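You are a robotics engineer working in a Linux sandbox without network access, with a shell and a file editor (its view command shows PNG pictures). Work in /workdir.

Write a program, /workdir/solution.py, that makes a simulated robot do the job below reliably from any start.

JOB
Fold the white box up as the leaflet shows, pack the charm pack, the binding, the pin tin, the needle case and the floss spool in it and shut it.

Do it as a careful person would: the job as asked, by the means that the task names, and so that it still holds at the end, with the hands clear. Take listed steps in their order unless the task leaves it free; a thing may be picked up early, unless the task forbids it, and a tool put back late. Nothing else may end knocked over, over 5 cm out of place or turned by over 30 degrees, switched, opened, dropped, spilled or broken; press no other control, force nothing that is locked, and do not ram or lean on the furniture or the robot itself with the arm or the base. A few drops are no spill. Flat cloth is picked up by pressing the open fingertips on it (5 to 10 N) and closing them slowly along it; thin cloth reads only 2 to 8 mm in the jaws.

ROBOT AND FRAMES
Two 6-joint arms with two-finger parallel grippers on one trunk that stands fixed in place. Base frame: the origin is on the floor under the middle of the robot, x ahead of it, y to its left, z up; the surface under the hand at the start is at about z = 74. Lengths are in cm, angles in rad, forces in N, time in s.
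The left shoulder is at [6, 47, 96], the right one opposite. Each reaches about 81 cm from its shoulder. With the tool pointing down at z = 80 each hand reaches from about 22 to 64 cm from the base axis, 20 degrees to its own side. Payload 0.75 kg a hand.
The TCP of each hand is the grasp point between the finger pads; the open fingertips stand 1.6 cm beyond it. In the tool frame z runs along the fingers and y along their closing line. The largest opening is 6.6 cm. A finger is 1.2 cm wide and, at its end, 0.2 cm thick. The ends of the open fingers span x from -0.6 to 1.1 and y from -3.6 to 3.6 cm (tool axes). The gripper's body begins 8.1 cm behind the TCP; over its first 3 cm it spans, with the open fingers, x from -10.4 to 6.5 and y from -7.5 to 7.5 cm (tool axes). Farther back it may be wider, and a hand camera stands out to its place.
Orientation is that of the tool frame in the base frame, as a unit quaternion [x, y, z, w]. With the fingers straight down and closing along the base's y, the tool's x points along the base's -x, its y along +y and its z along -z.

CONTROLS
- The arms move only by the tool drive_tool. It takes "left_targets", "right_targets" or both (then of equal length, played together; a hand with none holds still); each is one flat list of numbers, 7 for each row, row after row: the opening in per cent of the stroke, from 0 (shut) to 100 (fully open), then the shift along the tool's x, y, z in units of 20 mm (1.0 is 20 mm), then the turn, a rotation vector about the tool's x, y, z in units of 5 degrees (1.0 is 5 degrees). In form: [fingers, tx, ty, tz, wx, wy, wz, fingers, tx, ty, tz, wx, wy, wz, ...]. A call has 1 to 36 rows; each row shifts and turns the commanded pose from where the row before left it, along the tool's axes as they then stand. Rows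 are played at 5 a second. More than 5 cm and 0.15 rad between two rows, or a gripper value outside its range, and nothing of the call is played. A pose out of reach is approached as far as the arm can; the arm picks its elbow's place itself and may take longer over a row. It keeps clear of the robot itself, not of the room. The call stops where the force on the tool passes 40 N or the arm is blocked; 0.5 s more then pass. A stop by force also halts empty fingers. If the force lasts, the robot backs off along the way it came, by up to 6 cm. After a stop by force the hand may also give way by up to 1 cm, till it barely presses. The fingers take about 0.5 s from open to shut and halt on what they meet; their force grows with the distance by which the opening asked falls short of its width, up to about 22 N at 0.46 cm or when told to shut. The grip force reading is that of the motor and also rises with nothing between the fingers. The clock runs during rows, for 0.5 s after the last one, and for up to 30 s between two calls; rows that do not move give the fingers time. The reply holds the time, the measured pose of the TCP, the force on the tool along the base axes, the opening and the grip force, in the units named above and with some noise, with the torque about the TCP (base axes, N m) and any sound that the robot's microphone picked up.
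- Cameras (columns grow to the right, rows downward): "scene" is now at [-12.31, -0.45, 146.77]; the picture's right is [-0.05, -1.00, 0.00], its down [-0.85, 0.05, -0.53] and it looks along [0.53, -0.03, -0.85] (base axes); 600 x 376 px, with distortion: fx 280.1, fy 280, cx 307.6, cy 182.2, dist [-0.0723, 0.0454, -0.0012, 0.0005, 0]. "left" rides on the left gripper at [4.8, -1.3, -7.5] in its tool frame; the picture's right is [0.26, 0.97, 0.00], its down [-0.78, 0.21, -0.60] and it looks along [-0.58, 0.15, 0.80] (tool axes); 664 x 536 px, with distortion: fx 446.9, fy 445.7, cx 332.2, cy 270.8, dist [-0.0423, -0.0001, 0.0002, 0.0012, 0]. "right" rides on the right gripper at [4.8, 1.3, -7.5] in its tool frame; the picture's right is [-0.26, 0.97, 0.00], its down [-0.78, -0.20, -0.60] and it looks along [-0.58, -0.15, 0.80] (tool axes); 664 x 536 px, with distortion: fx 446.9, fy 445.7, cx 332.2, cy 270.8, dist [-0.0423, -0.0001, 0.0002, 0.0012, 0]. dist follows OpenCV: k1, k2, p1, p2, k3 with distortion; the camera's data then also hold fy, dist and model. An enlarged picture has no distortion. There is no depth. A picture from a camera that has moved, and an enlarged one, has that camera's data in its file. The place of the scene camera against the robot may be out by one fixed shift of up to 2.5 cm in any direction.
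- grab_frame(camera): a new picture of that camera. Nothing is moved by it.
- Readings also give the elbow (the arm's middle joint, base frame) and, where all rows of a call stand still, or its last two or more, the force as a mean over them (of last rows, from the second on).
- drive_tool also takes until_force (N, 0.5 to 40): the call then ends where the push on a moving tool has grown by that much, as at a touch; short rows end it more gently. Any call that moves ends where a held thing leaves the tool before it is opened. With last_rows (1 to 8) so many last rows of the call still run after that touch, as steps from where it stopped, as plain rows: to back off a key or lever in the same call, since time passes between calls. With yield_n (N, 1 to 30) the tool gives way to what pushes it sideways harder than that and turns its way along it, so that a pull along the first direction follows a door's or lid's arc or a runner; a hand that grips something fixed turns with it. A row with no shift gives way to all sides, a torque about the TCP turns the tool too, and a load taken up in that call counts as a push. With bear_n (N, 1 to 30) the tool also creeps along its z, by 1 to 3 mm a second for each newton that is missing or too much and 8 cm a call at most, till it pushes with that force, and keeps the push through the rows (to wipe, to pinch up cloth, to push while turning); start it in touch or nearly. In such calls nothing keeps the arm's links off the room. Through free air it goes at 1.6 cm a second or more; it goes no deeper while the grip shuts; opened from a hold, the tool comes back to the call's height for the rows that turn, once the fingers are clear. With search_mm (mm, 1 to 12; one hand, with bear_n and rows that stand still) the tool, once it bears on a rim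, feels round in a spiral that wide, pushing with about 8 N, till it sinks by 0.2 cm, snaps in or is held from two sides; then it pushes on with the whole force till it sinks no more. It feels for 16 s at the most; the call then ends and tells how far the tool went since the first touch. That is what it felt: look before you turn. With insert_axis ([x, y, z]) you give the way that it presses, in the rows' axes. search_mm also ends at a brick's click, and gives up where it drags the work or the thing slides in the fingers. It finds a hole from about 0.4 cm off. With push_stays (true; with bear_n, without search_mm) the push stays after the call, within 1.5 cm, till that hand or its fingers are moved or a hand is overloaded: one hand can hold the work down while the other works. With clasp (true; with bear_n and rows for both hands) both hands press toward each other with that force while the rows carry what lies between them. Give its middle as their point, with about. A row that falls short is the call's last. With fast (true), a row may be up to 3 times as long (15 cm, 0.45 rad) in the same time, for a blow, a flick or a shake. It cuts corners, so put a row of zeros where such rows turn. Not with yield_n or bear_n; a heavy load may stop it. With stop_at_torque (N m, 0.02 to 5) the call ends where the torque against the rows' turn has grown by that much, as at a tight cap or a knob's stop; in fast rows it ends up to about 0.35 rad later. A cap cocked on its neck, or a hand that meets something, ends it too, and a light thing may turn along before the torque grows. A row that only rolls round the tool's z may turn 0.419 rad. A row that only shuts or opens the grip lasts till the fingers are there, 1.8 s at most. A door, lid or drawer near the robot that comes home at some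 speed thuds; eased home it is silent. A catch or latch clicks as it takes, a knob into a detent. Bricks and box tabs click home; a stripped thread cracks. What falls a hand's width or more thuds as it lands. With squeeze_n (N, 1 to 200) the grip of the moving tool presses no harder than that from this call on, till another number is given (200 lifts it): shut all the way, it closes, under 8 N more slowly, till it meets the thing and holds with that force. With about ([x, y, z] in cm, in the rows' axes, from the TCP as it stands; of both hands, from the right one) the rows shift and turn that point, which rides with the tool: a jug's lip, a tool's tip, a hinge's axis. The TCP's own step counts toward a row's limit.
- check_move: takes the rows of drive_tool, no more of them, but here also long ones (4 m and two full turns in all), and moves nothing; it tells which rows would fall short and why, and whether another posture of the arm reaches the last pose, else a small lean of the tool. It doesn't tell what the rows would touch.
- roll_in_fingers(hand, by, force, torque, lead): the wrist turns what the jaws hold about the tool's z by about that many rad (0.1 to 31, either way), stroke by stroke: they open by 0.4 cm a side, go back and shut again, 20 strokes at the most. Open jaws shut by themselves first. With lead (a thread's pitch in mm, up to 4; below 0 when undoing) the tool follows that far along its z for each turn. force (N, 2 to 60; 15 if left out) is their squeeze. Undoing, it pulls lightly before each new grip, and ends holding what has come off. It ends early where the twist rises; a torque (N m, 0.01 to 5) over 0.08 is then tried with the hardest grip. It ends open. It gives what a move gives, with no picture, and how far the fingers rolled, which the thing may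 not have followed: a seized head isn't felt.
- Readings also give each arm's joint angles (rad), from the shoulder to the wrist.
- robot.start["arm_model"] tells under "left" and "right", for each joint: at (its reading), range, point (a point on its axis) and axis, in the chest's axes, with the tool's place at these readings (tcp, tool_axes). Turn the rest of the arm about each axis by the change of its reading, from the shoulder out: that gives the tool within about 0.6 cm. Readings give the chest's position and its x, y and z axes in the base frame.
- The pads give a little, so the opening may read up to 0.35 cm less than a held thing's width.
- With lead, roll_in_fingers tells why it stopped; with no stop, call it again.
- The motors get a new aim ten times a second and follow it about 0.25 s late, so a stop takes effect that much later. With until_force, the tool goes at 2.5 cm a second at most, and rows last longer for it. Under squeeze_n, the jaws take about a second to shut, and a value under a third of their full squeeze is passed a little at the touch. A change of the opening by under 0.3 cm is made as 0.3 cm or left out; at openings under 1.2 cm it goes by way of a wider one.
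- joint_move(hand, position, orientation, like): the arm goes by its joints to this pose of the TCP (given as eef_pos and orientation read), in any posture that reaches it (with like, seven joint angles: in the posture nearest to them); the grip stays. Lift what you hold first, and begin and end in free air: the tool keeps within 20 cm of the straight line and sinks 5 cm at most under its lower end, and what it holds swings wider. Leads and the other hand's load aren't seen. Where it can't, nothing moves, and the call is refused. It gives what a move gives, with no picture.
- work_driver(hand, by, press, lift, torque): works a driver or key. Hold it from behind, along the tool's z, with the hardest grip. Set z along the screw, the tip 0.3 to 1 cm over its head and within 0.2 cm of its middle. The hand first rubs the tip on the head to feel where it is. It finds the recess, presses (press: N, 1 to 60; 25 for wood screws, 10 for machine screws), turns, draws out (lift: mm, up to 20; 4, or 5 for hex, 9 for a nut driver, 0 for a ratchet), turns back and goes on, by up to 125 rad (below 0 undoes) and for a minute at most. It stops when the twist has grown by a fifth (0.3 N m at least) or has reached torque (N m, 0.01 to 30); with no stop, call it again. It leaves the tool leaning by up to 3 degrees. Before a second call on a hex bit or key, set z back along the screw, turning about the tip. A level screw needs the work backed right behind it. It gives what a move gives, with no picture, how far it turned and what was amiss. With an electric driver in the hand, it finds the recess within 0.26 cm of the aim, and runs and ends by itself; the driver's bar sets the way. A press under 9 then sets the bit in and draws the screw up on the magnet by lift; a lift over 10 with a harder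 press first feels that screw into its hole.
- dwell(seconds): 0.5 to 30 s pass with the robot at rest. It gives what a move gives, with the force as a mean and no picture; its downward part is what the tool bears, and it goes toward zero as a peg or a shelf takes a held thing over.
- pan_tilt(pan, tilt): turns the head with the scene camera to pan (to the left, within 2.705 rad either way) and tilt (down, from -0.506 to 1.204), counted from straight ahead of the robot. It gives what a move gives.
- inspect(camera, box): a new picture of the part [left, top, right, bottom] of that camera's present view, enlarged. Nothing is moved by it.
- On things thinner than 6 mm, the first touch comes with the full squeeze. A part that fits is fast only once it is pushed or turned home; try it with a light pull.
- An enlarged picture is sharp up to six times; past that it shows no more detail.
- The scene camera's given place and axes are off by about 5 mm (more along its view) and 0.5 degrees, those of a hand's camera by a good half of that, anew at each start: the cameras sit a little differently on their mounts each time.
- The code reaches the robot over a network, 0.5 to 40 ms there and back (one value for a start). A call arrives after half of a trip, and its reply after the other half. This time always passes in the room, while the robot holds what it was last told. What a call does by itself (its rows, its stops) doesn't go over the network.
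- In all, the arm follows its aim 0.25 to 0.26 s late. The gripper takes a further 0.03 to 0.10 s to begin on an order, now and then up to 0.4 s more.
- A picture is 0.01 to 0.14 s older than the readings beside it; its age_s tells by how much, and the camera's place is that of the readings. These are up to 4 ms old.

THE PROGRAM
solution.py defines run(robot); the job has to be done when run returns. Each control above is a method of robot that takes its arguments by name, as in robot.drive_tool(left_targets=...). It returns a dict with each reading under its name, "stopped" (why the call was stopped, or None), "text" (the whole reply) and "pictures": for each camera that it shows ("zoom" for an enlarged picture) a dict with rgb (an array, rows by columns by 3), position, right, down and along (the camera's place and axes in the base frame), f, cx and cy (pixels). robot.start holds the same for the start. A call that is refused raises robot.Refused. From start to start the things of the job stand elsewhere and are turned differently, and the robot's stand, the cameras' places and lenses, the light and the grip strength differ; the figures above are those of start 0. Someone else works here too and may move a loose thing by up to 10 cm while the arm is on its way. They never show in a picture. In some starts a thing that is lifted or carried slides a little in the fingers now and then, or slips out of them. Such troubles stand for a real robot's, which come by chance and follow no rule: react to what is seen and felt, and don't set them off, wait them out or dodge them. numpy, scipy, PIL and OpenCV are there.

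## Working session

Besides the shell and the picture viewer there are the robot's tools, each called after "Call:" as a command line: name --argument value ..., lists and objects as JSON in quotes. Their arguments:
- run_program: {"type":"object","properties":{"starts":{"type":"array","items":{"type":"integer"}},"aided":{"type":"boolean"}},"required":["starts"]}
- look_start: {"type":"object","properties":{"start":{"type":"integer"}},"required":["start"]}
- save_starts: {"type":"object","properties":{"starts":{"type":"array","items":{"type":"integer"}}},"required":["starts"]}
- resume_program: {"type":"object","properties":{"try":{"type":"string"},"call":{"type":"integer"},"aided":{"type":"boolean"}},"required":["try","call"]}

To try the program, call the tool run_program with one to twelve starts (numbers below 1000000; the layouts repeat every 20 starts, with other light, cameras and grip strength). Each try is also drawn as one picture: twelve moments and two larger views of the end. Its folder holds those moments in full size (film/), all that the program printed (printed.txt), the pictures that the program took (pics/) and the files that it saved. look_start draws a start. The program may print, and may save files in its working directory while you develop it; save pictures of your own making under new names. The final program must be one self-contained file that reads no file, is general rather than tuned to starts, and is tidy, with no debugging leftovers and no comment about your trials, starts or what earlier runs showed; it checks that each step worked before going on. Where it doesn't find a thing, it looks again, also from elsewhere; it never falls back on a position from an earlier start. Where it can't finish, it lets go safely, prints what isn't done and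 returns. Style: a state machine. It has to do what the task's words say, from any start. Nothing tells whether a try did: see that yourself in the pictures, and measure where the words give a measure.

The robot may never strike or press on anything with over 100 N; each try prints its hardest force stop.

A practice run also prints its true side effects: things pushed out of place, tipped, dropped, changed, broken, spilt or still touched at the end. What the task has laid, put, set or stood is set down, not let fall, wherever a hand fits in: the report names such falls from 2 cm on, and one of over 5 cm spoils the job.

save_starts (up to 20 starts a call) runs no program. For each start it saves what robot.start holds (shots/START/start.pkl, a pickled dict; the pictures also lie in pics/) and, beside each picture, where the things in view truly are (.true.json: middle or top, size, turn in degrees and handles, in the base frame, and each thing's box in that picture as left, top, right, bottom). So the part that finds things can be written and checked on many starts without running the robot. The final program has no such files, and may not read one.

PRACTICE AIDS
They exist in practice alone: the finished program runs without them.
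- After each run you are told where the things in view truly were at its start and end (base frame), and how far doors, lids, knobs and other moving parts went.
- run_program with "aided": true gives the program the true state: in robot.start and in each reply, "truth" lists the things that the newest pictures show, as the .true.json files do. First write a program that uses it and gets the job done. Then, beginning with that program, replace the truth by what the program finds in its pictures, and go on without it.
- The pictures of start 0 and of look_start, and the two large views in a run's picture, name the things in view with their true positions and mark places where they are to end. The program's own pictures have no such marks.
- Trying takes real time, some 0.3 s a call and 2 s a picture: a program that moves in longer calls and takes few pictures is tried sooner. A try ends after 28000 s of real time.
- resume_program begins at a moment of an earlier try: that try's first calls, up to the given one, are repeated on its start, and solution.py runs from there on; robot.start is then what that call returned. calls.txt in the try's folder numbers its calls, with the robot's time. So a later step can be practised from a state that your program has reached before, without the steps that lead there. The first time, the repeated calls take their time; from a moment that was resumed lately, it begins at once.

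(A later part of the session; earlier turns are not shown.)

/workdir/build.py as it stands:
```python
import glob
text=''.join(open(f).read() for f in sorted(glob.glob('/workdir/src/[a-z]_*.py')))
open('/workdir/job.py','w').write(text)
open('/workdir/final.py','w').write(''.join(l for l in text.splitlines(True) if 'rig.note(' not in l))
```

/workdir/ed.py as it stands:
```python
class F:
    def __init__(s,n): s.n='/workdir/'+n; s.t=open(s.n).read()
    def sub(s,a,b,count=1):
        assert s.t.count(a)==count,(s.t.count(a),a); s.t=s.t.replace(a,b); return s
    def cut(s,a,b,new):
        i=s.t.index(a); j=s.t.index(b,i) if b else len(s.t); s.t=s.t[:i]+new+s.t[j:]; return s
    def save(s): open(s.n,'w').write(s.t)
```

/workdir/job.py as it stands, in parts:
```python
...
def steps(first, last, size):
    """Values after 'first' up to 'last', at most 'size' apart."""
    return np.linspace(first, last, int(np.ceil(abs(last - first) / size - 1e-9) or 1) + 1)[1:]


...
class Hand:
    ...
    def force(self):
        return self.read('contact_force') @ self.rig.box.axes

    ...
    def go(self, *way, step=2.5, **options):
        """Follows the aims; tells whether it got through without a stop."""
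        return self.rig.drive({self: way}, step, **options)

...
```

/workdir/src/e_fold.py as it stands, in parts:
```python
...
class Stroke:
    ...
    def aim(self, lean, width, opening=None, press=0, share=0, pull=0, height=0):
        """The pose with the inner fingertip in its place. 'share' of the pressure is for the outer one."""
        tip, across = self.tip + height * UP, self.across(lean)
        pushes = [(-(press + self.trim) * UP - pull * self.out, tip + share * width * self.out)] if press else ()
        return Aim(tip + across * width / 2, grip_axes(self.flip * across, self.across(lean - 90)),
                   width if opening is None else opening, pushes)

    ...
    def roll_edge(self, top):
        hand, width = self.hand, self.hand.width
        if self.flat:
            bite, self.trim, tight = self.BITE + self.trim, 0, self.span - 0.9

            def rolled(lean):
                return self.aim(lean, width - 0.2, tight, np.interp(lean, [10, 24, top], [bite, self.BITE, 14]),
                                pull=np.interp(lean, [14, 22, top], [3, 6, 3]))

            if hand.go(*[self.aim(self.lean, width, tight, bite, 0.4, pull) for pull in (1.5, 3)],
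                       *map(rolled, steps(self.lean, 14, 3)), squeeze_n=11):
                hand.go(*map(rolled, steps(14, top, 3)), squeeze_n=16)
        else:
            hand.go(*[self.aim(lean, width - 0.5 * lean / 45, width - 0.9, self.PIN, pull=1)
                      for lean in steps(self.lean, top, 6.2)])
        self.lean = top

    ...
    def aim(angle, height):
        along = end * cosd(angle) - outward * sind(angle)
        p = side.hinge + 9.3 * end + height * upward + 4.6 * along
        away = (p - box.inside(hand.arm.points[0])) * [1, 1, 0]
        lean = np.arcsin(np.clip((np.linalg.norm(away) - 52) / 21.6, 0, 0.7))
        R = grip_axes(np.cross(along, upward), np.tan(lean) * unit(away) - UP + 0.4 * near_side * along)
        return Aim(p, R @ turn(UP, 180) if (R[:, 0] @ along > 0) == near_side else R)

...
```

```bash
cd /workdir; python3 show.py 099 | grep "^####\|^fold_sides" | sed 's/\[goal[^]]*\]\]//g' | cut -c1-300; python3 show.py 099_start407 34 70 | grep -v "park\|zoom"
```

```text
##### 099_start318
fold_sides: @34 Ls4(+0)^20 E0.2,-0.1,-0.0 @45 !52F @57 Ls18(-1)^46
##### 099_start320
fold_sides: @34 Ls4(+0)^20 E-0.1,0.5,1.0 @45 !52F Ls7(-1)^24 @57 !63F @68 !74F
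##### 099_start321
fold_sides: @34 Ls4(+0)^20 E0.3,-0.0,0.2 @46 Ls20(-1)^47
##### 099_start322
fold_sides: @34 !41F Ls4(+0)^20 E0.1,0.1,0.8 @46 !53F Ls7(-1)^24 @58 Ls21(-1)^48
##### 099_start324
fold_sides: @34 E0.2,-0.2,-0.2 @46 @57 !63F @68 Ls15(-1)^42
##### 099_start329
fold_sides: @34 !42F Ls3(+0)^19 E0.4,0.1,0.9 @47 Ls15(-1)^42
##### 099_start403
fold_sides: @34 !41F Ls3(+0)^18 E0.4,0.3,0.7 @46 Ls17(-1)^43
##### 099_start405
fold_sides: @34 Ls3(+0)^19 @47 Ls16(-1)^42
##### 099_start407
fold_sides: @34 !40F Ls3(+0)^18 E0.4,0.2,0.6 @45 !51F @56 Ls17(-1)^44
##### 099_start410
fold_sides: @34 !40F Ls4(+0)^18 E-0.1,-0.0,0.3 @45 !51F @56 Ls20(-1)^48
##### 099_start411
fold_sides: @34 Ls3(+0)^18 E-0.5,-0.1,0.3 @46 Ls16(-1)^42
##### 099_start413
fold_sides: @34 !41F Ls3(+0)^20 E0.2,-0.1,0.0 @46 !52F Ls18(-1)
##### 099_start407
[34] align_scene inspect | 
== fold_sides @34
[35] set_down l p=[-11.2 0.3 7.5] e=[0.1 0.3 0.] F=[-2 2 2] w=6.6 g=0 | 
[36] set_down l p=[-11.2 0. 1.3] e=[0.2 0. 0.1] F=[1 -1 3] w=6.6 g=0 | 
[37] set_down l p=[-11.2 0. 0.3] e=[0.1 0. 0.4] F=[0 1 21] w=6.58 g=0 | 
[38] set_down l p=[-11.3 0. 0.1] e=[-0.4 -0. 0.] F=[-4 2 22] w=5.72 g=7 | box[42.8 21.6 6.9] 
[39] roll_edge l p=[-10.6 0.1 0.9] e=[-0. 0.1 -0.1] F=[-16 5 30] w=5.62 g=10 | box[43.3 21.3 4.3] Ls=18 
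[40] roll_edge l p=[-10. 0.2 1.] e=[0.1 0.1 -1.1] F=[5 -3 1] w=5.52 g=0 STOP in row 3 (left hand): the force on the tool passed its limit at 40 N (the readings | box[44.1
[41] let_go l p=[-10. 0. 2.1] e=[0.7 0. -0.1] F=[8 -6 8] w=6.52 g=0 | 
[42] let_go l p=[-11.4 0.2 0.4] e=[-0.2 0.2 -0.] F=[6 -4 -4] w=6.6 g=0 | box[43.4 21.4 3.2] 
[43] lift_off l p=[-11.7 0.3 7.3] e=[-0.2 0.1 -0.2] F=[-1 2 -5] w=6.6 g=0 | 
 LOOK 0.6s place=[43.7 21.6 3.7] err=[0.39 0.21 0.58] Ls=3(-0)
== fold_sides @45
[46] set_down l p=[-10.9 0.2 7.4] e=[0.4 0.2 -0.1] F=[0 1 2] w=6.6 g=0 | 
[47] set_down l p=[-11.1 -0.2 1.4] e=[0.2 -0.2 0.2] F=[3 -1 3] w=6.6 g=0 | 
[48] set_down l p=[-11.5 -0.1 0.2] e=[-0.1 -0.1 0.3] F=[-4 5 23] w=6.6 g=0 | 
[49] set_down l p=[-11.3 -0.2 0.1] e=[-0.3 -0.1 0.] F=[-4 2 25] w=5.6 g=6 | box[43.2 21.3 3.] 
[50] roll_edge l p=[-10.8 -0.1 0.9] e=[0. -0. -0.] F=[-16 5 26] w=5.48 g=10 | box[43.5 21. 0.9] Ls=21 
[51] roll_edge l p=[-10.1 -0.2 1.1] e=[0. -0. -1.] F=[5 -4 -1] w=5.44 g=0 STOP in row 4 (left hand): the force on the tool passed its limit at 40 N (the readings | box[44
[52] let_go l p=[-10.2 -0.2 2.1] e=[0.7 -0. -0.] F=[8 -7 12] w=6.44 g=0 | 
[53] let_go l p=[-11.4 -0. 0.4] e=[0. 0.1 0.] F=[6 -6 -3] w=6.6 g=1 | box[43.7 20.9 -1.2] 
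[54] lift_off l p=[-11.6 0.2 7.3] e=[-0.2 0.2 -0.2] F=[-1 1 -5] w=6.56 g=0 | 
 LOOK 0.7s place=[44.1 21.2 -0.7] err=[0.36 0.27 0.55] Ls=5(-0)
== fold_sides @56
[57] set_down l p=[-11.4 0.1 7.6] e=[-0.1 0.1 0.1] F=[1 -1 3] w=6.56 g=0 | 
[58] set_down l p=[-11.2 -0.2 1.1] e=[0.1 -0.2 -0.1] F=[1 0 3] w=6.56 g=0 | 
[59] set_down l p=[-11.3 -0.2 0.2] e=[0.1 -0.2 0.3] F=[-1 -2 20] w=6.52 g=0 | 
[60] set_down l p=[-11.1 -0.2 0.1] e=[-0.2 -0. 0.] F=[-3 0 20] w=5.84 g=7 | box[43.5 21. -1.4] 
[61] roll_edge l p=[-10.7 -0.1 0.9] e=[0.1 0.1 -0.] F=[-15 3 26] w=5.72 g=12 | box[43.8 20.7 -2.9] Ls=25 
[62] roll_edge l p=[-9. 0.4 1.8] e=[1.1 0.6 -0.4] F=[-11 1 23] w=4.4 g=12 | box[45.7 20.9 -4.3] Ls=44 
[63] let_go l p=[-9.8 0.4 2.1] e=[0.8 0.6 -0.] F=[8 -3 9] w=6.48 g=0 | Ls=17 
[64] let_go l p=[-11.3 -0.1 0.5] e=[0. 0.1 0.1] F=[6 -6 -5] w=6.6 g=0 | box[45.1 20.8 -3.7] 
[65] lift_off l p=[-11.2 -0.1 7.5] e=[0. -0. -0.] F=[-1 0 -4] w=6.6 g=0 | 
 LOOK 0.7s place=[45.5 21. -3.2] err=[0.36 0.22 0.59] Ls=16(-1)
```

```bash
cd /workdir; for s in 318 320 321 322 324 329 403 405 410 411 413; do echo $s; python3 show.py 099_start$s 34 90 | grep "roll_edge" | sed 's/STOP in \(row [0-9]*\).*/STOP \1/' | cut -c1-130; done
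```

```text
318
[39] roll_edge l p=[-10.7 0.2 0.8] e=[0.1 0.1 -0.] F=[-15 1 24] w=5.65 g=8 | box[41.9 19.6 -12.7] Ls=20 
[40] roll_edge l p=[-9.1 0.5 1.5] e=[1.1 0.4 -0.6] F=[-10 -1 15] w=4.0 g=0 | box[42.6 19.5 -13.6] Ls=4 
[51] roll_edge l p=[-10.5 0.1 0.7] e=[0.1 0.1 -0.] F=[-15 1 25] w=5.55 g=9 | box[42.6 19.3 -15.4] Ls=23 
[52] roll_edge l p=[-10.2 0.1 0.9] e=[-0.2 0.1 -1.] F=[5 -1 -2] w=5.73 g=0 STOP row 3
[63] roll_edge l p=[-10.6 -0.1 0.8] e=[0. 0. -0.] F=[-14 2 26] w=5.51 g=9 | box[42.9 19.2 -16.8] Ls=25 
[64] roll_edge l p=[-9.2 0.1 1.6] e=[0.8 0.2 -0.4] F=[-13 0 23] w=4.43 g=15 | box[44.3 18.9 -16.5] Ls=46 
320
[39] roll_edge l p=[-10.7 0.1 1.] e=[0.1 0. -0.] F=[-14 2 26] w=5.83 g=8 | box[43.2 22. -7.6] Ls=20 
[40] roll_edge l p=[-8.9 0.1 1.6] e=[1.2 0. -0.7] F=[-7 -3 16] w=3.74 g=0 | box[43.7 21.9 -8.4] Ls=4 
[51] roll_edge l p=[-10.6 -0.2 1.] e=[0.1 -0. 0.] F=[-14 3 23] w=5.74 g=9 | box[43.7 21.6 -10.1] Ls=24 
[52] roll_edge l p=[-10.1 -0.1 1.2] e=[-0. 0. -1.1] F=[3 -1 5] w=5.78 g=0 STOP row 3
[62] roll_edge l p=[-10.7 -0.1 1.] e=[0. -0. 0.] F=[-13 1 26] w=5.72 g=8 | box[43.8 21.5 -12.1] Ls=26 
[63] roll_edge l p=[-10.1 -0. 1.4] e=[0. 0. -0.9] F=[6 -3 -2] w=6.06 g=0 STOP row 4
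[73] roll_edge l p=[-10.8 0.1 1.] e=[0. 0. -0.] F=[-15 1 28] w=5.55 g=9 | box[44.4 21.4 -13.5] Ls=29 
[74] roll_edge l p=[-10.2 0. 1.3] e=[0. 0. -0.9] F=[5 -1 -2] w=5.59 g=0 STOP row 4
321
[40] roll_edge l p=[-10.7 -0.1 0.9] e=[0.1 -0. -0.] F=[-14 3 25] w=5.76 g=9 | box[42.3 22.4 -8.3] Ls=20 
[41] roll_edge l p=[-8.9 -0.1 1.5] e=[1.2 -0. -0.7] F=[-6 -2 16] w=3.74 g=0 | box[42.9 22.2 -9.2] Ls=5 
[53] roll_edge l p=[-10.7 -0. 0.9] e=[0. -0. 0.] F=[-15 3 25] w=5.65 g=10 | box[42.7 22. -10.7] Ls=25 
[54] roll_edge l p=[-9.5 0.1 1.8] e=[0.6 0.1 -0.3] F=[-14 0 26] w=4.46 g=8 | box[44. 21.7 -12.] Ls=47 
322
[40] roll_edge l p=[-10.6 -0. 1.] e=[0.1 0.1 -0.] F=[-15 4 25] w=5.82 g=10 | box[42.8 18.1 -8.2] Ls=20 
[41] roll_edge l p=[-10.1 0. 1.1] e=[-0. 0.1 -1.1] F=[6 -4 2] w=5.7 g=0 STOP row 3
[52] roll_edge l p=[-10.7 -0.2 0.9] e=[-0. 0. -0.] F=[-17 4 27] w=5.73 g=9 | box[42.9 18. -10.3] Ls=24 
[53] roll_edge l p=[-10.4 -0.2 1.2] e=[-0.3 -0. -1.] F=[3 -1 0] w=5.82 g=1 STOP row 3
[63] roll_edge l p=[-10.8 -0.1 1.] e=[-0.1 0. -0.] F=[-17 4 27] w=5.73 g=9 | Ls=27 
[64] roll_edge l p=[-9.5 0.2 1.8] e=[0.6 0.3 -0.4] F=[-16 2 24] w=4.44 g=16 | box[44.9 18. -10.4] Ls=48 
324
[40] roll_edge l p=[-9.9 0.1 0.8] e=[0.9 0.1 -0.3] F=[-6 1 25] w=3.94 g=0 | 
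[41] roll_edge l p=[-8.3 0.4 1.6] e=[1.8 0.4 -0.6] F=[-6 -1 21] w=3.88 g=0 | box[44.8 21.9 20.2] 
[51] roll_edge l p=[-9.8 -0. 0.8] e=[0.9 0.1 -0.2] F=[-6 1 22] w=3.98 g=0 | box[44.6 21.3 18.6] 
[52] roll_edge l p=[-8.6 0.3 1.6] e=[1.6 0.4 -0.6] F=[-8 -1 21] w=3.86 g=0 | box[45.2 21.8 18.5] Ls=1 
[62] roll_edge l p=[-10.6 -0.1 1.] e=[0.2 0. -0.1] F=[-13 6 27] w=5.7 g=9 | box[45. 21.3 16.5] Ls=18 
[63] roll_edge l p=[-9.9 0. 1.1] e=[0.2 0.2 -1.1] F=[6 -4 2] w=5.59 g=0 STOP row 4
[73] roll_edge l p=[-10.5 -0.1 1.] e=[0.3 0.1 -0.] F=[-14 5 26] w=5.59 g=10 | box[45.8 21. 12.3] Ls=22 
[74] roll_edge l p=[-9.2 0.2 1.9] e=[1. 0.4 -0.3] F=[-14 4 27] w=4.4 g=15 | box[47.2 21.3 9.9] Ls=42 
329
[41] roll_edge l p=[-11. -0.1 0.9] e=[-0.2 0. -0.1] F=[-15 7 30] w=5.63 g=9 | box[42.3 22.1 14.] Ls=19 
[42] roll_edge l p=[-9.5 0. 1.] e=[0.7 0.1 -1.2] F=[4 -4 3] w=4.83 g=0 STOP row 4
[52] roll_edge l p=[-10.6 -0.1 0.9] e=[0.1 0.1 -0.1] F=[-14 5 28] w=5.6 g=10 | box[43.2 21.9 9.3] Ls=22 
[53] roll_edge l p=[-8.9 0.3 1.8] e=[1.2 0.4 -0.4] F=[-10 2 26] w=4.45 g=16 | box[45.1 22.3 7.8] Ls=42 
403
[40] roll_edge l p=[-10.4 0.2 1.] e=[0.3 0.1 -0.] F=[-13 8 30] w=5.77 g=9 | box[42.4 22.7 21.2] Ls=18 
[41] roll_edge l p=[-9.2 0.4 1.1] e=[0.9 0.3 -1.1] F=[3 -3 3] w=5.23 g=0 STOP row 4
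[52] roll_edge l p=[-10.6 0.1 0.9] e=[0.1 0.1 -0.1] F=[-12 3 28] w=5.69 g=9 | box[42.9 22.5 17.] Ls=22 
[53] roll_edge l p=[-9.1 0.6 1.9] e=[1. 0.5 -0.3] F=[-9 3 25] w=4.41 g=8 | box[44.6 22.9 14.2] Ls=43 
405
[41] roll_edge l p=[-10.3 0.2 1.1] e=[0.4 0.2 -0.1] F=[-12 5 26] w=5.88 g=10 | box[42.4 21.6 16.8] Ls=19 
[42] roll_edge l p=[-7.7 0.6 1.7] e=[2.3 0.6 -0.7] F=[-4 -3 14] w=3.81 g=0 | box[43.5 22.4 16.1] Ls=3 
[52] roll_edge l p=[-10.4 0.2 1.1] e=[0.3 0. -0.1] F=[-13 8 29] w=5.88 g=11 | box[43.2 21.7 13.7] Ls=23 
[53] roll_edge l p=[-8.7 0.5 1.9] e=[1.3 0.3 -0.5] F=[-9 2 24] w=4.48 g=16 | box[45.1 21.9 10.7] Ls=42 
410
[39] roll_edge l p=[-10.9 0.1 0.9] e=[-0. 0.1 -0.] F=[-17 4 27] w=5.43 g=9 | box[46.6 22.1 -8.6] Ls=18 
[40] roll_edge l p=[-10.2 0.1 1.] e=[0.1 0.1 -1.] F=[6 -4 1] w=5.31 g=0 STOP row 4
[50] roll_edge l p=[-10.8 0. 0.9] e=[-0. 0.1 -0.] F=[-17 3 26] w=5.73 g=9 | box[46.7 21.9 -10.9] Ls=24 
[51] roll_edge l p=[-10.4 0. 1.1] e=[-0.2 0.1 -1.1] F=[3 -1 0] w=5.79 g=2 STOP row 3
[62] roll_edge l p=[-10.6 -0.2 0.9] e=[0. 0. -0.] F=[-17 4 27] w=5.58 g=9 | box[47.1 21.6 -12.6] Ls=26 
[63] roll_edge l p=[-9.4 -0.1 1.8] e=[0.6 0.1 -0.3] F=[-16 2 24] w=4.41 g=15 | box[48.4 21.4 -12.7] Ls=48 
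411
[40] roll_edge l p=[-10.7 -0. 0.7] e=[0. 0.1 -0.1] F=[-14 7 30] w=5.69 g=11 | box[44.5 22.2 9.5] Ls=18 
[41] roll_edge l p=[-8.5 -0. 1.2] e=[1.5 0.1 -0.7] F=[-5 -2 20] w=3.61 g=0 | box[45.4 22.2 8.] Ls=4 
[52] roll_edge l p=[-10.7 0. 0.7] e=[0.1 0.1 -0.1] F=[-14 4 24] w=5.56 g=11 | box[45.3 21.8 5.2] Ls=22 
[53] roll_edge l p=[-9.2 0.3 1.6] e=[0.9 0.4 -0.3] F=[-13 2 24] w=4.42 g=11 | box[46.8 21.9 3.7] Ls=42 
413
[40] roll_edge l p=[-10.5 -0.1 1.3] e=[0.3 -0.1 -0.] F=[-14 2 24] w=5.85 g=8 | box[42. 20.2 -10.7] Ls=20 
[41] roll_edge l p=[-10.1 -0.1 1.4] e=[0.1 -0. -1.2] F=[5 -2 1] w=5.81 g=0 STOP row 3
[51] roll_edge l p=[-10.9 0. 1.3] e=[-0.1 -0. -0.] F=[-15 2 30] w=5.74 g=9 | box[41.8 20.3 -12.6] Ls=23 
[52] roll_edge l p=[-9.7 0.1 2.1] e=[0.5 0.1 -0.4] F=[8 -2 -3] w=3.96 g=0 STOP row 10
```

```bash
cd /workdir; python3 - <<'E'
from ed import F
F('src/e_fold.py').cut("            bite, self.trim, tight = ","        else:\n            hand.go(*[self.aim(lean, width - 0.5",
'''            press, self.trim, tight = self.BITE + self.trim, 0, self.span - 0.9
            if hand.go(*[self.aim(self.lean, width, tight, press, 0.4, pull) for pull in (1.5, 3)],
                       *[self.aim(lean, width - 0.2, tight, press, pull=3) for lean in steps(self.lean, 11, 3)], squeeze_n=11):
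                press -= np.clip(hand.force[2] - 19, 0, 11)
                hand.go(*[self.aim(lean, width - 0.2, tight, np.interp(lean, [24, top], [press, 13]),
                                   pull=np.interp(lean, [11, 22, top], [3, 6, 3])) for lean in steps(11, top, 3)], squeeze_n=16)
''').save()
E
python3 build.py
```

```text
(no output)
```

Call:
run_program --starts '[320,322,324,329,403,407,410,413]' --aided true

```text
start 320: the program ran to its end; ended at 121 s after 82 calls; force stops 0; side effects: none; picture: runs/100_start320/film.png
truly, at the start (base frame, cm): white box middle [43.1, 22.2, 74.1], turned -6.0 degrees; charm pack middle [52.4, -8.8, 75.7], turned -86.0 degrees; white box inside top [43.1, 22.4, 74.3], turned -6.0 degrees; binding middle [47.4, -16.4, 75.9], turned -90.0 degrees; pin tin middle [42.4, -8.4, 75.7], turned -90.0 degrees; needle case middle [33.4, -10.0, 75.6], turned -96.0 degrees; floss spool middle [37.9, -16.9, 76.0], turned -90.0 degrees; kit box parts board middle [43.4, -12.4, 74.4], turned -90.0 degrees; white box inner wall middle [41.2, 4.8, 74.1], turned to 0.0 degrees (shut 90.0, open 0.0); white box left front ear middle [30.3, 11.3, 74.1], turned to -0.0 degrees (shut 90.0, open 0.0); white box wall top middle [41.5, 7.5, 74.1], turned to -0.0 degrees (shut 90.0, open 0.0); white box left side middle [31.6, 23.5, 74.1], turned to 0.0 degrees (shut 90.0, open 0.0); white box front wall middle [41.8, 10.2, 74.1], turned to -0.0 degrees (shut 90.0, open 0.0); white box right front ear middle [53.2, 8.8, 74.1], turned to -0.0 degrees (shut 90.0, open 0.0); doll quilt middle [64.1, -33.2, 75.9], its own corners [[61.7, -37.5, 74.1], [55.2, -32.1, 74.1], [77.2, -33.3, 74.1], [72.4, -44.7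, 74.1]], 26% lying open; white box left back ear middle [33.0, 35.4, 74.1], turned to 0.0 degrees (shut 90.0, open 0.0)
truly, at the end (base frame, cm): white box middle [46.5, 21.5, 74.1], turned -11.0 degrees; charm pack middle [52.4, -8.8, 75.7], turned -86.0 degrees; white box inside top [46.6, 21.7, 74.3], turned -11.0 degrees; binding middle [47.4, -16.4, 75.9], turned -90.0 degrees; pin tin middle [42.4, -8.4, 75.7], turned -90.0 degrees; needle case middle [33.4, -10.0, 75.6], turned -96.0 degrees; floss spool middle [37.9, -16.9, 76.0], turned -90.0 degrees; white box left back ear middle [37.5, 35.5, 74.4], turned to 0.1 degrees (shut 90.0, open 0.0); white box left side middle [35.2, 23.7, 74.4], turned to 6.1 degrees (shut 90.0, open 0.0); white box back wall middle [48.8, 33.4, 74.2], turned to 0.0 degrees (shut 90.0, open 0.0); kit box parts board middle [43.4, -12.4, 74.4], turned -90.0 degrees; white box left lid wing middle [40.7, 47.0, 74.2], turned to 0.2 degrees (shut 90.0, open 0.0); white box lid middle [51.0, 44.7, 74.2], turned to -0.0 degrees (shut 90.0, open 0.0); white box left front ear middle [32.9, 11.7, 74.4], turned to -0.1 degrees (shut 90.0, open 0.0); white box front wall middle [44.3, 9.6, 74.2], turned to 0.3 degrees (shut 90.0, open 0.0); white box right back ear middle [60.1, 31.1, 74.2], turned to 0.3 degrees (shut 90.0, open 0.0)
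truly, parts that move: white box inner wall turns from 90 (shut) to 0 (open) degrees: 0 at the start, 0 to 0 on the way, -0 at the end; white box left front ear turns from 90 (shut) to 0 (open) degrees: -0 at the start, -0.1 to -0 on the way, -0.1 at the end; white box wall top turns from 90 (shut) to 0 (open) degrees: -0 at the start, -0.1 to -0 on the way, -0.1 at the end; white box left side turns from 90 (shut) to 0 (open) degrees: 0 at the start, 0 to 20.5 on the way, 6.1 at the end; white box front wall turns from 90 (shut) to 0 (open) degrees: -0 at the start, -0 to 0.5 on the way, 0.3 at the end; white box right front ear turns from 90 (shut) to 0 (open) degrees: -0 at the start, -0 to 0.3 on the way, 0.3 at the end; white box left back ear turns from 90 (shut) to 0 (open) degrees: 0 at the start, 0 to 0.1 on the way, 0.1 at the end; white box back wall turns from 90 (shut) to 0 (open) degrees: -0 at the start, -0 to 0.1 on the way, 0 at the end

start 322: the program ran to its end; ended at 122 s after 79 calls; force stops 1, the hardest at 40 N; side effects: none; picture: runs/100_start322/film.png
truly, at the start (base frame, cm): white box middle [42.6, 18.3, 74.1], turned -7.0 degrees; charm pack middle [53.4, -6.6, 75.7], turned -77.0 degrees; white box inside top [42.7, 18.5, 74.3], turned -7.0 degrees; binding middle [49.6, -14.8, 75.9], turned -81.0 degrees; pin tin middle [43.4, -7.6, 75.7], turned -81.0 degrees; needle case middle [34.8, -10.4, 75.6], turned -87.0 degrees; floss spool middle [40.3, -16.7, 76.0], turned -81.0 degrees; white box front wall middle [41.3, 6.3, 74.1], turned to -0.0 degrees (shut 90.0, open 0.0); kit box parts board middle [45.0, -11.4, 74.4], turned -81.0 degrees; white box wall top middle [40.9, 3.6, 74.1], turned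 to -0.0 degrees (shut 90.0, open 0.0); white box left side middle [31.2, 19.7, 74.1], turned to 0.0 degrees (shut 90.0, open 0.0); white box left front ear middle [29.8, 7.5, 74.1], turned to -0.0 degrees (shut 90.0, open 0.0); white box inner wall middle [40.6, 0.9, 74.1], turned to 0.0 degrees (shut 90.0, open 0.0); white box right side middle [54.1, 17.0, 74.1], turned to 0.0 degrees (shut 90.0, open 0.0); white box right front ear middle [52.7, 4.8, 74.1], turned to -0.0 degrees (shut 90.0, open 0.0); white box back wall middle [44.0, 30.3, 74.1], turned to -0.0 degrees (shut 90.0, open 0.0)
truly, at the end (base frame, cm): white box middle [45.8, 18.2, 74.2], turned -9.0 degrees; charm pack middle [53.5, -6.9, 75.7], turned -78.0 degrees; white box inside top [45.8, 18.3, 74.3], turned -9.0 degrees; binding middle [49.6, -15.0, 75.9], turned -82.0 degrees; pin tin middle [43.5, -7.8, 75.7], turned -82.0 degrees; needle case middle [34.8, -10.6, 75.6], turned -88.0 degrees; floss spool middle [40.2, -16.9, 76.0], turned -82.0 degrees; white box left back ear middle [36.4, 31.9, 74.8], turned to 0.1 degrees (shut 90.0, open 0.0); white box left side middle [34.5, 20.0, 74.8], turned to 16.3 degrees (shut 90.0, open 0.0); white box left lid wing middle [39.2, 43.5, 74.2], turned to 0.1 degrees (shut 90.0, open 0.0); white box back wall middle [47.7, 30.1, 74.2], turned to -0.0 degrees (shut 90.0, open 0.0); kit box parts board middle [45.1, -11.7, 74.4], turned -82.0 degrees; white box lid middle [49.6, 41.5, 74.1], turned to 0.0 degrees (shut 90.0, open 0.0); white box left front ear middle [32.5, 7.9, 74.8], turned to 0.0 degrees (shut 90.0, open 0.0); white box right back ear middle [59.1, 28.2, 74.2], turned to 0.4 degrees (shut 90.0, open 0.0); white box right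 lid wing middle [60.1, 40.1, 74.2], turned to 0.0 degrees (shut 90.0, open 0.0)
truly, parts that move: white box front wall turns from 90 (shut) to 0 (open) degrees: -0 at the start, -0 to 0.6 on the way, 0.5 at the end; white box wall top turns from 90 (shut) to 0 (open) degrees: -0 at the start, -0 to 0.5 on the way, 0.5 at the end; white box left side turns from 90 (shut) to 0 (open) degrees: 0 at the start, 0 to 43.4 on the way, 16.3 at the end; white box left front ear turns from 90 (shut) to 0 (open) degrees: -0 at the start, -0 to -0 on the way, 0 at the end; white box inner wall turns from 90 (shut) to 0 (open) degrees: 0 at the start, 0 to 0.5 on the way, 0.5 at the end; white box right side turns from 90 (shut) to 0 (open) degrees: 0 at the start, 0 to 0.3 on the way, 0.3 at the end; white box right front ear turns from 90 (shut) to 0 (open) degrees: -0 at the start, -0 to 0.3 on the way, 0.3 at the end; white box back wall turns from 90 (shut) to 0 (open) degrees: -0 at the start, -0 to 0.2 on the way, -0 at the end

start 324: the program ran to its end; ended at 125 s after 81 calls; force stops 0; side effects: none; picture: runs/100_start324/film.png
truly, at the start (base frame, cm): white box middle [43.8, 21.2, 74.1], turned 20.0 degrees; charm pack middle [50.6, -9.0, 75.7], turned -86.0 degrees; white box inside top [43.7, 21.4, 74.3], turned 20.0 degrees; binding middle [45.6, -16.5, 75.9], turned -90.0 degrees; pin tin middle [40.6, -8.5, 75.7], turned -90.0 degrees; needle case middle [31.6, -10.0, 75.6], turned -96.0 degrees; floss spool middle [36.1, -17.0, 76.0], turned -90.0 degrees; white box left side middle [33.0, 17.2, 74.1], turned to 0.0 degrees (shut 90.0, open 0.0); kit box parts board middle [41.6, -12.5, 74.4], turned -90.0 degrees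; white box left back ear middle [28.8, 28.4, 74.1], turned to 0.0 degrees (shut 90.0, open 0.0); white box back wall middle [39.6, 32.5, 74.1], turned to -0.0 degrees (shut 90.0, open 0.0); white box left front ear middle [37.2, 5.7, 74.1], turned to -0.0 degrees (shut 90.0, open 0.0); white box front wall middle [48.0, 9.9, 74.1], turned to -0.0 degrees (shut 90.0, open 0.0); white box wall top middle [49.0, 7.3, 74.1], turned to -0.0 degrees (shut 90.0, open 0.0); white box right side middle [54.6, 25.3, 74.1], turned to 0.0 degrees (shut 90.0, open 0.0); white box inner wall middle [49.9, 4.8, 74.1], turned to 0.0 degrees (shut 90.0, open 0.0)
truly, at the end (base frame, cm): white box middle [46.8, 21.8, 74.1], turned 11.0 degrees; charm pack middle [50.6, -9.0, 75.7], turned -86.0 degrees; white box inside top [46.8, 22.0, 74.3], turned 11.0 degrees; binding middle [45.6, -16.5, 75.9], turned -90.0 degrees; pin tin middle [40.6, -8.5, 75.7], turned -90.0 degrees; needle case middle [31.6, -10.0, 75.6], turned -96.0 degrees; floss spool middle [36.1, -17.0, 76.0], turned -90.0 degrees; white box left back ear middle [33.1, 31.4, 74.3], turned to 0.1 degrees (shut 90.0, open 0.0); white box back wall middle [44.4, 33.7, 74.1], turned to 0.0 degrees (shut 90.0, open 0.0); white box left lid wing middle [31.7, 43.2, 74.2], turned to 0.1 degrees (shut 90.0, open 0.0); white box left side middle [35.5, 19.6, 74.3], turned to 3.0 degrees (shut 90.0, open 0.0); kit box parts board middle [41.6, -12.5, 74.4], turned -90.0 degrees; white box lid middle [42.2, 45.0, 74.1], turned to -0.0 degrees (shut 90.0, open 0.0); white box right back ear middle [55.8, 35.9, 74.2], turned to 0.4 degrees (shut 90.0, open 0.0); white box right lid wing middle [52.5, 47.4, 74.2], turned to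 0.0 degrees (shut 90.0, open 0.0); white box right side middle [58.2, 24.1, 74.2], turned to 0.3 degrees (shut 90.0, open 0.0)
truly, parts that move: white box left side turns from 90 (shut) to 0 (open) degrees: 0 at the start, 0 to 16.8 on the way, 3 at the end; white box left back ear turns from 90 (shut) to 0 (open) degrees: 0 at the start, 0 to 0.1 on the way, 0.1 at the end; white box back wall turns from 90 (shut) to 0 (open) degrees: -0 at the start, -0 to 0.1 on the way, 0 at the end; white box left front ear turns from 90 (shut) to 0 (open) degrees: -0 at the start, -0 to 0.9 on the way, 0.6 at the end; white box front wall turns from 90 (shut) to 0 (open) degrees: -0 at the start, -0 to 0.3 on the way, 0.1 at the end; white box wall top turns from 90 (shut) to 0 (open) degrees: -0 at the start, -0.1 to -0 on the way, -0.1 at the end; white box right side turns from 90 (shut) to 0 (open) degrees: 0 at the start, 0 to 0.3 on the way, 0.3 at the end; white box inner wall turns from 90 (shut) to 0 (open) degrees: 0 at the start, -0.1 to 0 on the way, -0.1 at the end

start 329: the program ran to its end; ended at 120 s after 80 calls; force stops 2, the hardest at 40 N; side effects: none; picture: runs/100_start329/film.png
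truly, at the start (base frame, cm): white box middle [42.2, 22.7, 74.1], turned 17.0 degrees; charm pack middle [51.5, -7.5, 75.7], turned -81.0 degrees; white box inside top [42.1, 22.8, 74.3], turned 17.0 degrees; binding middle [47.1, -15.4, 75.9], turned -85.0 degrees; pin tin middle [41.5, -7.9, 75.7], turned -85.0 degrees; needle case middle [32.6, -10.1, 75.6], turned -91.0 degrees; floss spool middle [37.7, -16.7, 76.0], turned -85.0 degrees; white box left side middle [31.1, 19.2, 74.1], turned to 0.0 degrees (shut 90.0, open 0.0); kit box parts board middle [42.8, -11.8, 74.4], turned -85.0 degrees; white box left front ear middle [34.8, 7.5, 74.1], turned to -0.0 degrees (shut 90.0, open 0.0); white box front wall middle [45.8, 11.1, 74.1], turned to -0.0 degrees (shut 90.0, open 0.0); white box wall top middle [46.6, 8.5, 74.1], turned to -0.0 degrees (shut 90.0, open 0.0); white box left back ear middle [27.6, 30.7, 74.1], turned to 0.0 degrees (shut 90.0, open 0.0); white box inner wall middle [47.4, 5.9, 74.1], turned to 0.0 degrees (shut 90.0, open 0.0); white box back wall middle [38.6, 34.2, 74.1], turned to -0.0 degrees (shut 90.0, open 0.0); white box right side middle [53.2, 26.1, 74.1], turned to 0.0 degrees (shut 90.0, open 0.0)
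truly, at the end (base frame, cm): white box middle [45.1, 22.0, 74.1], turned 7.0 degrees; charm pack middle [51.5, -7.5, 75.7], turned -81.0 degrees; white box inside top [45.0, 22.2, 74.3], turned 7.0 degrees; binding middle [47.1, -15.4, 75.9], turned -85.0 degrees; pin tin middle [41.5, -7.9, 75.7], turned -85.0 degrees; needle case middle [32.6, -10.1, 75.6], turned -91.0 degrees; floss spool middle [37.7, -16.7, 76.0], turned -85.0 degrees; white box left back ear middle [32.1, 32.5, 74.3], turned to 0.1 degrees (shut 90.0, open 0.0); white box back wall middle [43.5, 34.0, 74.1], turned to 0.0 degrees (shut 90.0, open 0.0); white box left side middle [33.6, 20.5, 74.3], turned to 4.2 degrees (shut 90.0, open 0.0); kit box parts board middle [42.8, -11.8, 74.4], turned -85.0 degrees; white box left lid wing middle [31.5, 44.4, 74.2], turned to 0.1 degrees (shut 90.0, open 0.0); white box lid middle [42.0, 45.5, 74.1], turned to -0.0 degrees (shut 90.0, open 0.0); white box right back ear middle [54.9, 35.4, 74.2], turned to 0.4 degrees (shut 90.0, open 0.0); white box right side middle [56.5, 23.5, 74.2], turned to 0.3 degrees (shut 90.0, open 0.0); white box right lid wing middle [52.4, 47.2, 74.2], turned to 0.1 degrees (shut 90.0, open 0.0)
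truly, parts that move: white box left side turns from 90 (shut) to 0 (open) degrees: 0 at the start, 0 to 18.1 on the way, 4.2 at the end; white box left front ear turns from 90 (shut) to 0 (open) degrees: -0 at the start, -0 to 0.1 on the way, 0 at the end; white box front wall turns from 90 (shut) to 0 (open) degrees: -0 at the start, -0 to 0.3 on the way, 0.2 at the end; white box wall top turns from 90 (shut) to 0 (open) degrees: -0 at the start, -0.1 to -0 on the way, -0.1 at the end; white box left back ear turns from 90 (shut) to 0 (open) degrees: 0 at the start, 0 to 0.2 on the way, 0.1 at the end; white box inner wall turns from 90 (shut) to 0 (open) degrees: 0 at the start, -0.1 to 0 on the way, -0.1 at the end; white box back wall turns from 90 (shut) to 0 (open) degrees: -0 at the start, -0 to 0.1 on the way, 0 at the end; white box right side turns from 90 (shut) to 0 (open) degrees: 0 at the start, 0 to 0.3 on the way, 0.3 at the end

start 403: the program ran to its end; ended at 121 s after 79 calls; force stops 0; side effects: none; picture: runs/100_start403/film.png
truly, at the start (base frame, cm): white box middle [41.9, 22.9, 74.1], turned 24.0 degrees; charm pack middle [52.8, -8.3, 75.7], turned -83.0 degrees; white box inside top [41.8, 23.0, 74.3], turned 24.0 degrees; binding middle [48.2, -16.0, 75.9], turned -87.0 degrees; pin tin middle [42.8, -8.3, 75.7], turned -87.0 degrees; needle case middle [33.9, -10.2, 75.6], turned -93.0 degrees; floss spool middle [38.7, -17.0, 76.0], turned -87.0 degrees; kit box parts board middle [44.0, -12.2, 74.4], turned -87.0 degrees; white box left front ear middle [36.2, 7.1, 74.1], turned to -0.0 degrees (shut 90.0, open 0.0); white box left side middle [31.3, 18.3, 74.1], turned to 0.0 degrees (shut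 90.0, open 0.0); white box inner wall middle [48.9, 6.8, 74.1], turned to 0.0 degrees (shut 90.0, open 0.0); white box wall top middle [47.8, 9.3, 74.1], turned to -0.0 degrees (shut 90.0, open 0.0); white box left back ear middle [26.5, 29.3, 74.1], turned to 0.0 degrees (shut 90.0, open 0.0); white box front wall middle [46.7, 11.8, 74.1], turned to -0.0 degrees (shut 90.0, open 0.0); doll quilt middle [64.1, -33.2, 75.9], its own corners [[61.7, -37.5, 74.1], [55.2, -32.1, 74.1], [77.2, -33.3, 74.1], [72.4, -44.7, 74.1]], 26% lying open; white box back wall middle [37.1, 34.0, 74.1], turned to -0.0 degrees (shut 90.0, open 0.0)
truly, at the end (base frame, cm): white box middle [46.3, 22.6, 74.2], turned 13.0 degrees; charm pack middle [52.8, -8.3, 75.7], turned -83.0 degrees; white box inside top [46.3, 22.7, 74.3], turned 13.0 degrees; binding middle [48.2, -16.0, 75.9], turned -87.0 degrees; pin tin middle [42.8, -8.3, 75.7], turned -87.0 degrees; needle case middle [33.9, -10.2, 75.6], turned -93.0 degrees; floss spool middle [38.7, -17.0, 76.0], turned -87.0 degrees; white box left back ear middle [32.5, 31.8, 74.8], turned to 0.1 degrees (shut 90.0, open 0.0); white box back wall middle [43.6, 34.3, 74.1], turned to -0.0 degrees (shut 90.0, open 0.0); white box left side middle [35.1, 20.0, 74.8], turned to 15.1 degrees (shut 90.0, open 0.0); white box left lid wing middle [30.7, 43.6, 74.2], turned to 0.2 degrees (shut 90.0, open 0.0); kit box parts board middle [44.0, -12.2, 74.4], turned -87.0 degrees; white box lid middle [41.1, 45.6, 74.1], turned to 0.0 degrees (shut 90.0, open 0.0); white box right back ear middle [54.9, 36.8, 74.2], turned to 0.4 degrees (shut 90.0, open 0.0); white box right lid wing middle [51.3, 48.3, 74.1], turned to -0.0 degrees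 (shut 90.0, open 0.0); white box right side middle [57.6, 25.1, 74.2], turned to 0.4 degrees (shut 90.0, open 0.0)
truly, parts that move: white box left front ear turns from 90 (shut) to 0 (open) degrees: -0 at the start, -0 to 0.2 on the way, 0.1 at the end; white box left side turns from 90 (shut) to 0 (open) degrees: 0 at the start, 0 to 41.7 on the way, 15.1 at the end; white box inner wall turns from 90 (shut) to 0 (open) degrees: 0 at the start, -0.1 to 0 on the way, -0.1 at the end; white box wall top turns from 90 (shut) to 0 (open) degrees: -0 at the start, -0.1 to -0 on the way, -0.1 at the end; white box left back ear turns from 90 (shut) to 0 (open) degrees: 0 at the start, 0 to 0.1 on the way, 0.1 at the end; white box front wall turns from 90 (shut) to 0 (open) degrees: -0 at the start, -0 to 0.5 on the way, 0.4 at the end; white box back wall turns from 90 (shut) to 0 (open) degrees: -0 at the start, -0 to 0.2 on the way, -0 at the end; white box lid turns from 90 (shut) to 0 (open) degrees: 0 at the start, 0 to 0 on the way, 0 at the end

start 407: the program ran to its end; ended at 119 s after 81 calls; force stops 1, the hardest at 40 N; side effects: none; picture: runs/100_start407/film.png
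truly, at the start (base frame, cm): white box middle [43.0, 21.7, 74.1], turned 7.0 degrees; charm pack middle [52.0, -8.3, 75.7], turned -85.0 degrees; white box inside top [43.0, 21.9, 74.3], turned 7.0 degrees; binding middle [47.2, -15.9, 75.9], turned -89.0 degrees; pin tin middle [42.0, -8.0, 75.7], turned -89.0 degrees; needle case middle [33.1, -9.7, 75.6], turned -95.0 degrees; floss spool middle [37.7, -16.6, 76.0], turned -89.0 degrees; kit box parts board middle [43.1, -12.0, 74.4], turned -89.0 degrees; white box left side middle [31.5, 20.3, 74.1], turned to 0.0 degrees (shut 90.0, open 0.0); white box left front ear middle [33.1, 8.1, 74.1], turned to -0.0 degrees (shut 90.0, open 0.0); white box inner wall middle [45.2, 4.3, 74.1], turned to 0.0 degrees (shut 90.0, open 0.0); white box wall top middle [44.8, 7.0, 74.1], turned to -0.0 degrees (shut 90.0, open 0.0); white box front wall middle [44.5, 9.7, 74.1], turned to -0.0 degrees (shut 90.0, open 0.0); white box left back ear middle [30.0, 32.2, 74.1], turned to 0.0 degrees (shut 90.0, open 0.0); white box back wall middle [41.5, 33.7, 74.1], turned to -0.0 degrees (shut 90.0, open 0.0); white box right side middle [54.5, 23.2, 74.1], turned to 0.0 degrees (shut 90.0, open 0.0)
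truly, at the end (base frame, cm): white box middle [46.3, 20.8, 74.1], turned -2.0 degrees; charm pack middle [52.0, -8.3, 75.7], turned -85.0 degrees; white box inside top [46.3, 21.0, 74.3], turned -2.0 degrees; binding middle [47.2, -15.9, 75.9], turned -89.0 degrees; pin tin middle [42.0, -8.0, 75.7], turned -89.0 degrees; needle case middle [33.1, -9.7, 75.6], turned -95.0 degrees; floss spool middle [37.7, -16.6, 76.0], turned -89.0 degrees; white box left back ear middle [35.2, 33.3, 74.3], turned to 0.1 degrees (shut 90.0, open 0.0); white box left side middle [34.7, 21.3, 74.3], turned to 2.6 degrees (shut 90.0, open 0.0); white box back wall middle [46.8, 32.9, 74.1], turned to -0.0 degrees (shut 90.0, open 0.0); kit box parts board middle [43.1, -12.0, 74.4], turned -89.0 degrees; white box left lid wing middle [36.7, 45.2, 74.2], turned to 0.1 degrees (shut 90.0, open 0.0); white box lid middle [47.2, 44.4, 74.1], turned to 0.0 degrees (shut 90.0, open 0.0); white box right back ear middle [58.3, 32.3, 74.2], turned to 0.4 degrees (shut 90.0, open 0.0); white box left front ear middle [34.2, 9.0, 74.3], turned to 0.1 degrees (shut 90.0, open 0.0); white box right side middle [57.8, 20.3, 74.2], turned to 0.3 degrees (shut 90.0, open 0.0)
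truly, parts that move: white box left side turns from 90 (shut) to 0 (open) degrees: 0 at the start, 0 to 16.9 on the way, 2.6 at the end; white box left front ear turns from 90 (shut) to 0 (open) degrees: -0 at the start, -0 to 0.2 on the way, 0.1 at the end; white box inner wall turns from 90 (shut) to 0 (open) degrees: 0 at the start, -0.1 to 0 on the way, -0.1 at the end; white box wall top turns from 90 (shut) to 0 (open) degrees: -0 at the start, -0.1 to -0 on the way, -0.1 at the end; white box front wall turns from 90 (shut) to 0 (open) degrees: -0 at the start, -0 to 0.2 on the way, 0.1 at the end; white box left back ear turns from 90 (shut) to 0 (open) degrees: 0 at the start, 0 to 0.1 on the way, 0.1 at the end; white box back wall turns from 90 (shut) to 0 (open) degrees: -0 at the start, -0 to 0.1 on the way, -0 at the end; white box right side turns from 90 (shut) to 0 (open) degrees: 0 at the start, 0 to 0.3 on the way, 0.3 at the end

start 410: the program ran to its end; ended at 129 s after 87 calls; force stops 2, the hardest at 40 N; side effects: none; picture: runs/100_start410/film.png
truly, at the start (base frame, cm): white box middle [46.5, 22.2, 74.1], turned -7.0 degrees; charm pack middle [51.5, -9.4, 75.7], turned -91.0 degrees; white box inside top [46.6, 22.4, 74.3], turned -7.0 degrees; binding middle [45.8, -16.4, 75.9], turned -95.0 degrees; pin tin middle [41.6, -8.0, 75.7], turned -95.0 degrees; needle case middle [32.5, -8.7, 75.6], turned -101.0 degrees; floss spool middle [36.3, -16.1, 76.0], turned -95.0 degrees; white box left side middle [35.1, 23.7, 74.1], turned to 0.0 degrees (shut 90.0, open 0.0); white box back wall middle [48.0, 34.2, 74.1], turned to -0.0 degrees (shut 90.0, open 0.0); white box left back ear middle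 [36.6, 35.6, 74.1], turned to 0.0 degrees (shut 90.0, open 0.0); white box front wall middle [45.0, 10.3, 74.1], turned to -0.0 degrees (shut 90.0, open 0.0); white box left front ear middle [33.5, 11.5, 74.1], turned to -0.0 degrees (shut 90.0, open 0.0); white box wall top middle [44.7, 7.5, 74.1], turned to -0.0 degrees (shut 90.0, open 0.0); white box right side middle [58.0, 20.8, 74.1], turned to 0.0 degrees (shut 90.0, open 0.0); kit box parts board middle [42.2, -12.1, 74.4], turned -95.0 degrees; white box inner wall middle [44.3, 4.9, 74.1], turned to 0.0 degrees (shut 90.0, open 0.0)
truly, at the end (base frame, cm): white box middle [45.3, 20.8, 74.1], turned -14.0 degrees; charm pack middle [51.5, -9.4, 75.7], turned -91.0 degrees; white box inside top [45.3, 21.0, 74.3], turned -14.0 degrees; binding middle [45.8, -16.4, 75.9], turned -95.0 degrees; pin tin middle [41.6, -8.0, 75.7], turned -95.0 degrees; needle case middle [32.5, -8.7, 75.6], turned -101.0 degrees; floss spool middle [36.3, -16.1, 76.0], turned -95.0 degrees; white box left back ear middle [37.0, 35.3, 74.3], turned to 0.0 degrees (shut 90.0, open 0.0); white box left side middle [34.1, 23.6, 74.3], turned to 4.6 degrees (shut 90.0, open 0.0); white box back wall middle [48.2, 32.6, 74.1], turned to 0.0 degrees (shut 90.0, open 0.0); kit box parts board middle [42.2, -12.1, 74.4], turned -95.0 degrees; white box left lid wing middle [40.7, 46.6, 74.2], turned to 0.1 degrees (shut 90.0, open 0.0); white box lid middle [50.9, 43.8, 74.1], turned to -0.0 degrees (shut 90.0, open 0.0); white box left front ear middle [31.2, 11.7, 74.3], turned to -0.0 degrees (shut 90.0, open 0.0); white box right back ear middle [59.4, 29.8, 74.2], turned to 0.4 degrees (shut 90.0, open 0.0); white box front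 wall middle [42.4, 9.1, 74.2], turned to 0.1 degrees (shut 90.0, open 0.0)
truly, parts that move: white box left side turns from 90 (shut) to 0 (open) degrees: 0 at the start, 0 to 20.6 on the way, 4.6 at the end; white box back wall turns from 90 (shut) to 0 (open) degrees: -0 at the start, -0 to 0.1 on the way, 0 at the end; white box left back ear turns from 90 (shut) to 0 (open) degrees: 0 at the start, 0 to 0.1 on the way, 0 at the end; white box front wall turns from 90 (shut) to 0 (open) degrees: -0 at the start, -0 to 0.4 on the way, 0.1 at the end; white box left front ear turns from 90 (shut) to 0 (open) degrees: -0 at the start, -0 to 0.1 on the way, -0 at the end; white box wall top turns from 90 (shut) to 0 (open) degrees: -0 at the start, -0.1 to -0 on the way, -0.1 at the end; white box right side turns from 90 (shut) to 0 (open) degrees: 0 at the start, 0 to 0.3 on the way, 0.3 at the end; white box inner wall turns from 90 (shut) to 0 (open) degrees: 0 at the start, 0 to 0 on the way, -0 at the end

start 413: the program ran to its end; ended at 126 s after 83 calls; force stops 1, the hardest at 44 N; side effects: none; picture: runs/100_start413/film.png
truly, at the start (base frame, cm): white box middle [41.8, 20.5, 74.1], turned -9.0 degrees; charm pack middle [50.6, -9.0, 75.7], turned -86.0 degrees; white box inside top [41.8, 20.7, 74.3], turned -9.0 degrees; binding middle [45.6, -16.5, 75.9], turned -90.0 degrees; pin tin middle [40.6, -8.5, 75.7], turned -90.0 degrees; needle case middle [31.6, -10.0, 75.6], turned -96.0 degrees; floss spool middle [36.1, -17.0, 76.0], turned -90.0 degrees; white box left front ear middle [28.4, 10.3, 74.1], turned to -0.0 degrees (shut 90.0, open 0.0); white box left side middle [30.4, 22.4, 74.1], turned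 to 0.0 degrees (shut 90.0, open 0.0); kit box parts board middle [41.6, -12.5, 74.4], turned -90.0 degrees; white box front wall middle [39.8, 8.6, 74.1], turned to -0.0 degrees (shut 90.0, open 0.0); white box wall top middle [39.4, 5.9, 74.1], turned to -0.0 degrees (shut 90.0, open 0.0); white box inner wall middle [39.0, 3.2, 74.1], turned to 0.0 degrees (shut 90.0, open 0.0); white box left back ear middle [32.3, 34.2, 74.1], turned to 0.0 degrees (shut 90.0, open 0.0); white box right front ear middle [51.2, 6.6, 74.1], turned to -0.0 degrees (shut 90.0, open 0.0); white box back wall middle [43.7, 32.4, 74.1], turned to -0.0 degrees (shut 90.0, open 0.0)
truly, at the end (base frame, cm): white box middle [46.7, 19.1, 74.1], turned -15.0 degrees; charm pack middle [50.6, -9.0, 75.7], turned -86.0 degrees; white box inside top [46.7, 19.3, 74.3], turned -15.0 degrees; binding middle [45.6, -16.5, 75.9], turned -90.0 degrees; pin tin middle [40.6, -8.5, 75.7], turned -90.0 degrees; needle case middle [31.6, -10.0, 75.6], turned -96.0 degrees; floss spool middle [36.1, -17.0, 76.0], turned -90.0 degrees; white box left back ear middle [38.7, 33.7, 74.7], turned to 0.0 degrees (shut 90.0, open 0.0); white box left side middle [35.6, 22.1, 74.7], turned to 13.9 degrees (shut 90.0, open 0.0); kit box parts board middle [41.6, -12.5, 74.4], turned -90.0 degrees; white box back wall middle [49.8, 30.8, 74.1], turned to -0.0 degrees (shut 90.0, open 0.0); white box left lid wing middle [42.6, 45.0, 74.2], turned to 0.1 degrees (shut 90.0, open 0.0); white box lid middle [52.8, 42.0, 74.1], turned to 0.0 degrees (shut 90.0, open 0.0); white box left front ear middle [32.4, 10.3, 74.7], turned to -0.1 degrees (shut 90.0, open 0.0); white box right back ear middle [60.9, 27.8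, 74.2], turned to 0.5 degrees (shut 90.0, open 0.0); white box front wall middle [43.6, 7.5, 74.2], turned to 0.2 degrees (shut 90.0, open 0.0)
truly, parts that move: white box left front ear turns from 90 (shut) to 0 (open) degrees: -0 at the start, -0.1 to -0 on the way, -0.1 at the end; white box left side turns from 90 (shut) to 0 (open) degrees: 0 at the start, 0 to 40.9 on the way, 13.9 at the end; white box front wall turns from 90 (shut) to 0 (open) degrees: -0 at the start, -0 to 0.5 on the way, 0.2 at the end; white box wall top turns from 90 (shut) to 0 (open) degrees: -0 at the start, -0.2 to -0 on the way, -0.2 at the end; white box inner wall turns from 90 (shut) to 0 (open) degrees: 0 at the start, -0.1 to 0 on the way, -0.1 at the end; white box left back ear turns from 90 (shut) to 0 (open) degrees: 0 at the start, 0 to 0.1 on the way, 0 at the end; white box right front ear turns from 90 (shut) to 0 (open) degrees: -0 at the start, -0 to 0.4 on the way, 0.4 at the end; white box back wall turns from 90 (shut) to 0 (open) degrees: -0 at the start, -0 to 0.1 on the way, -0 at the end
```

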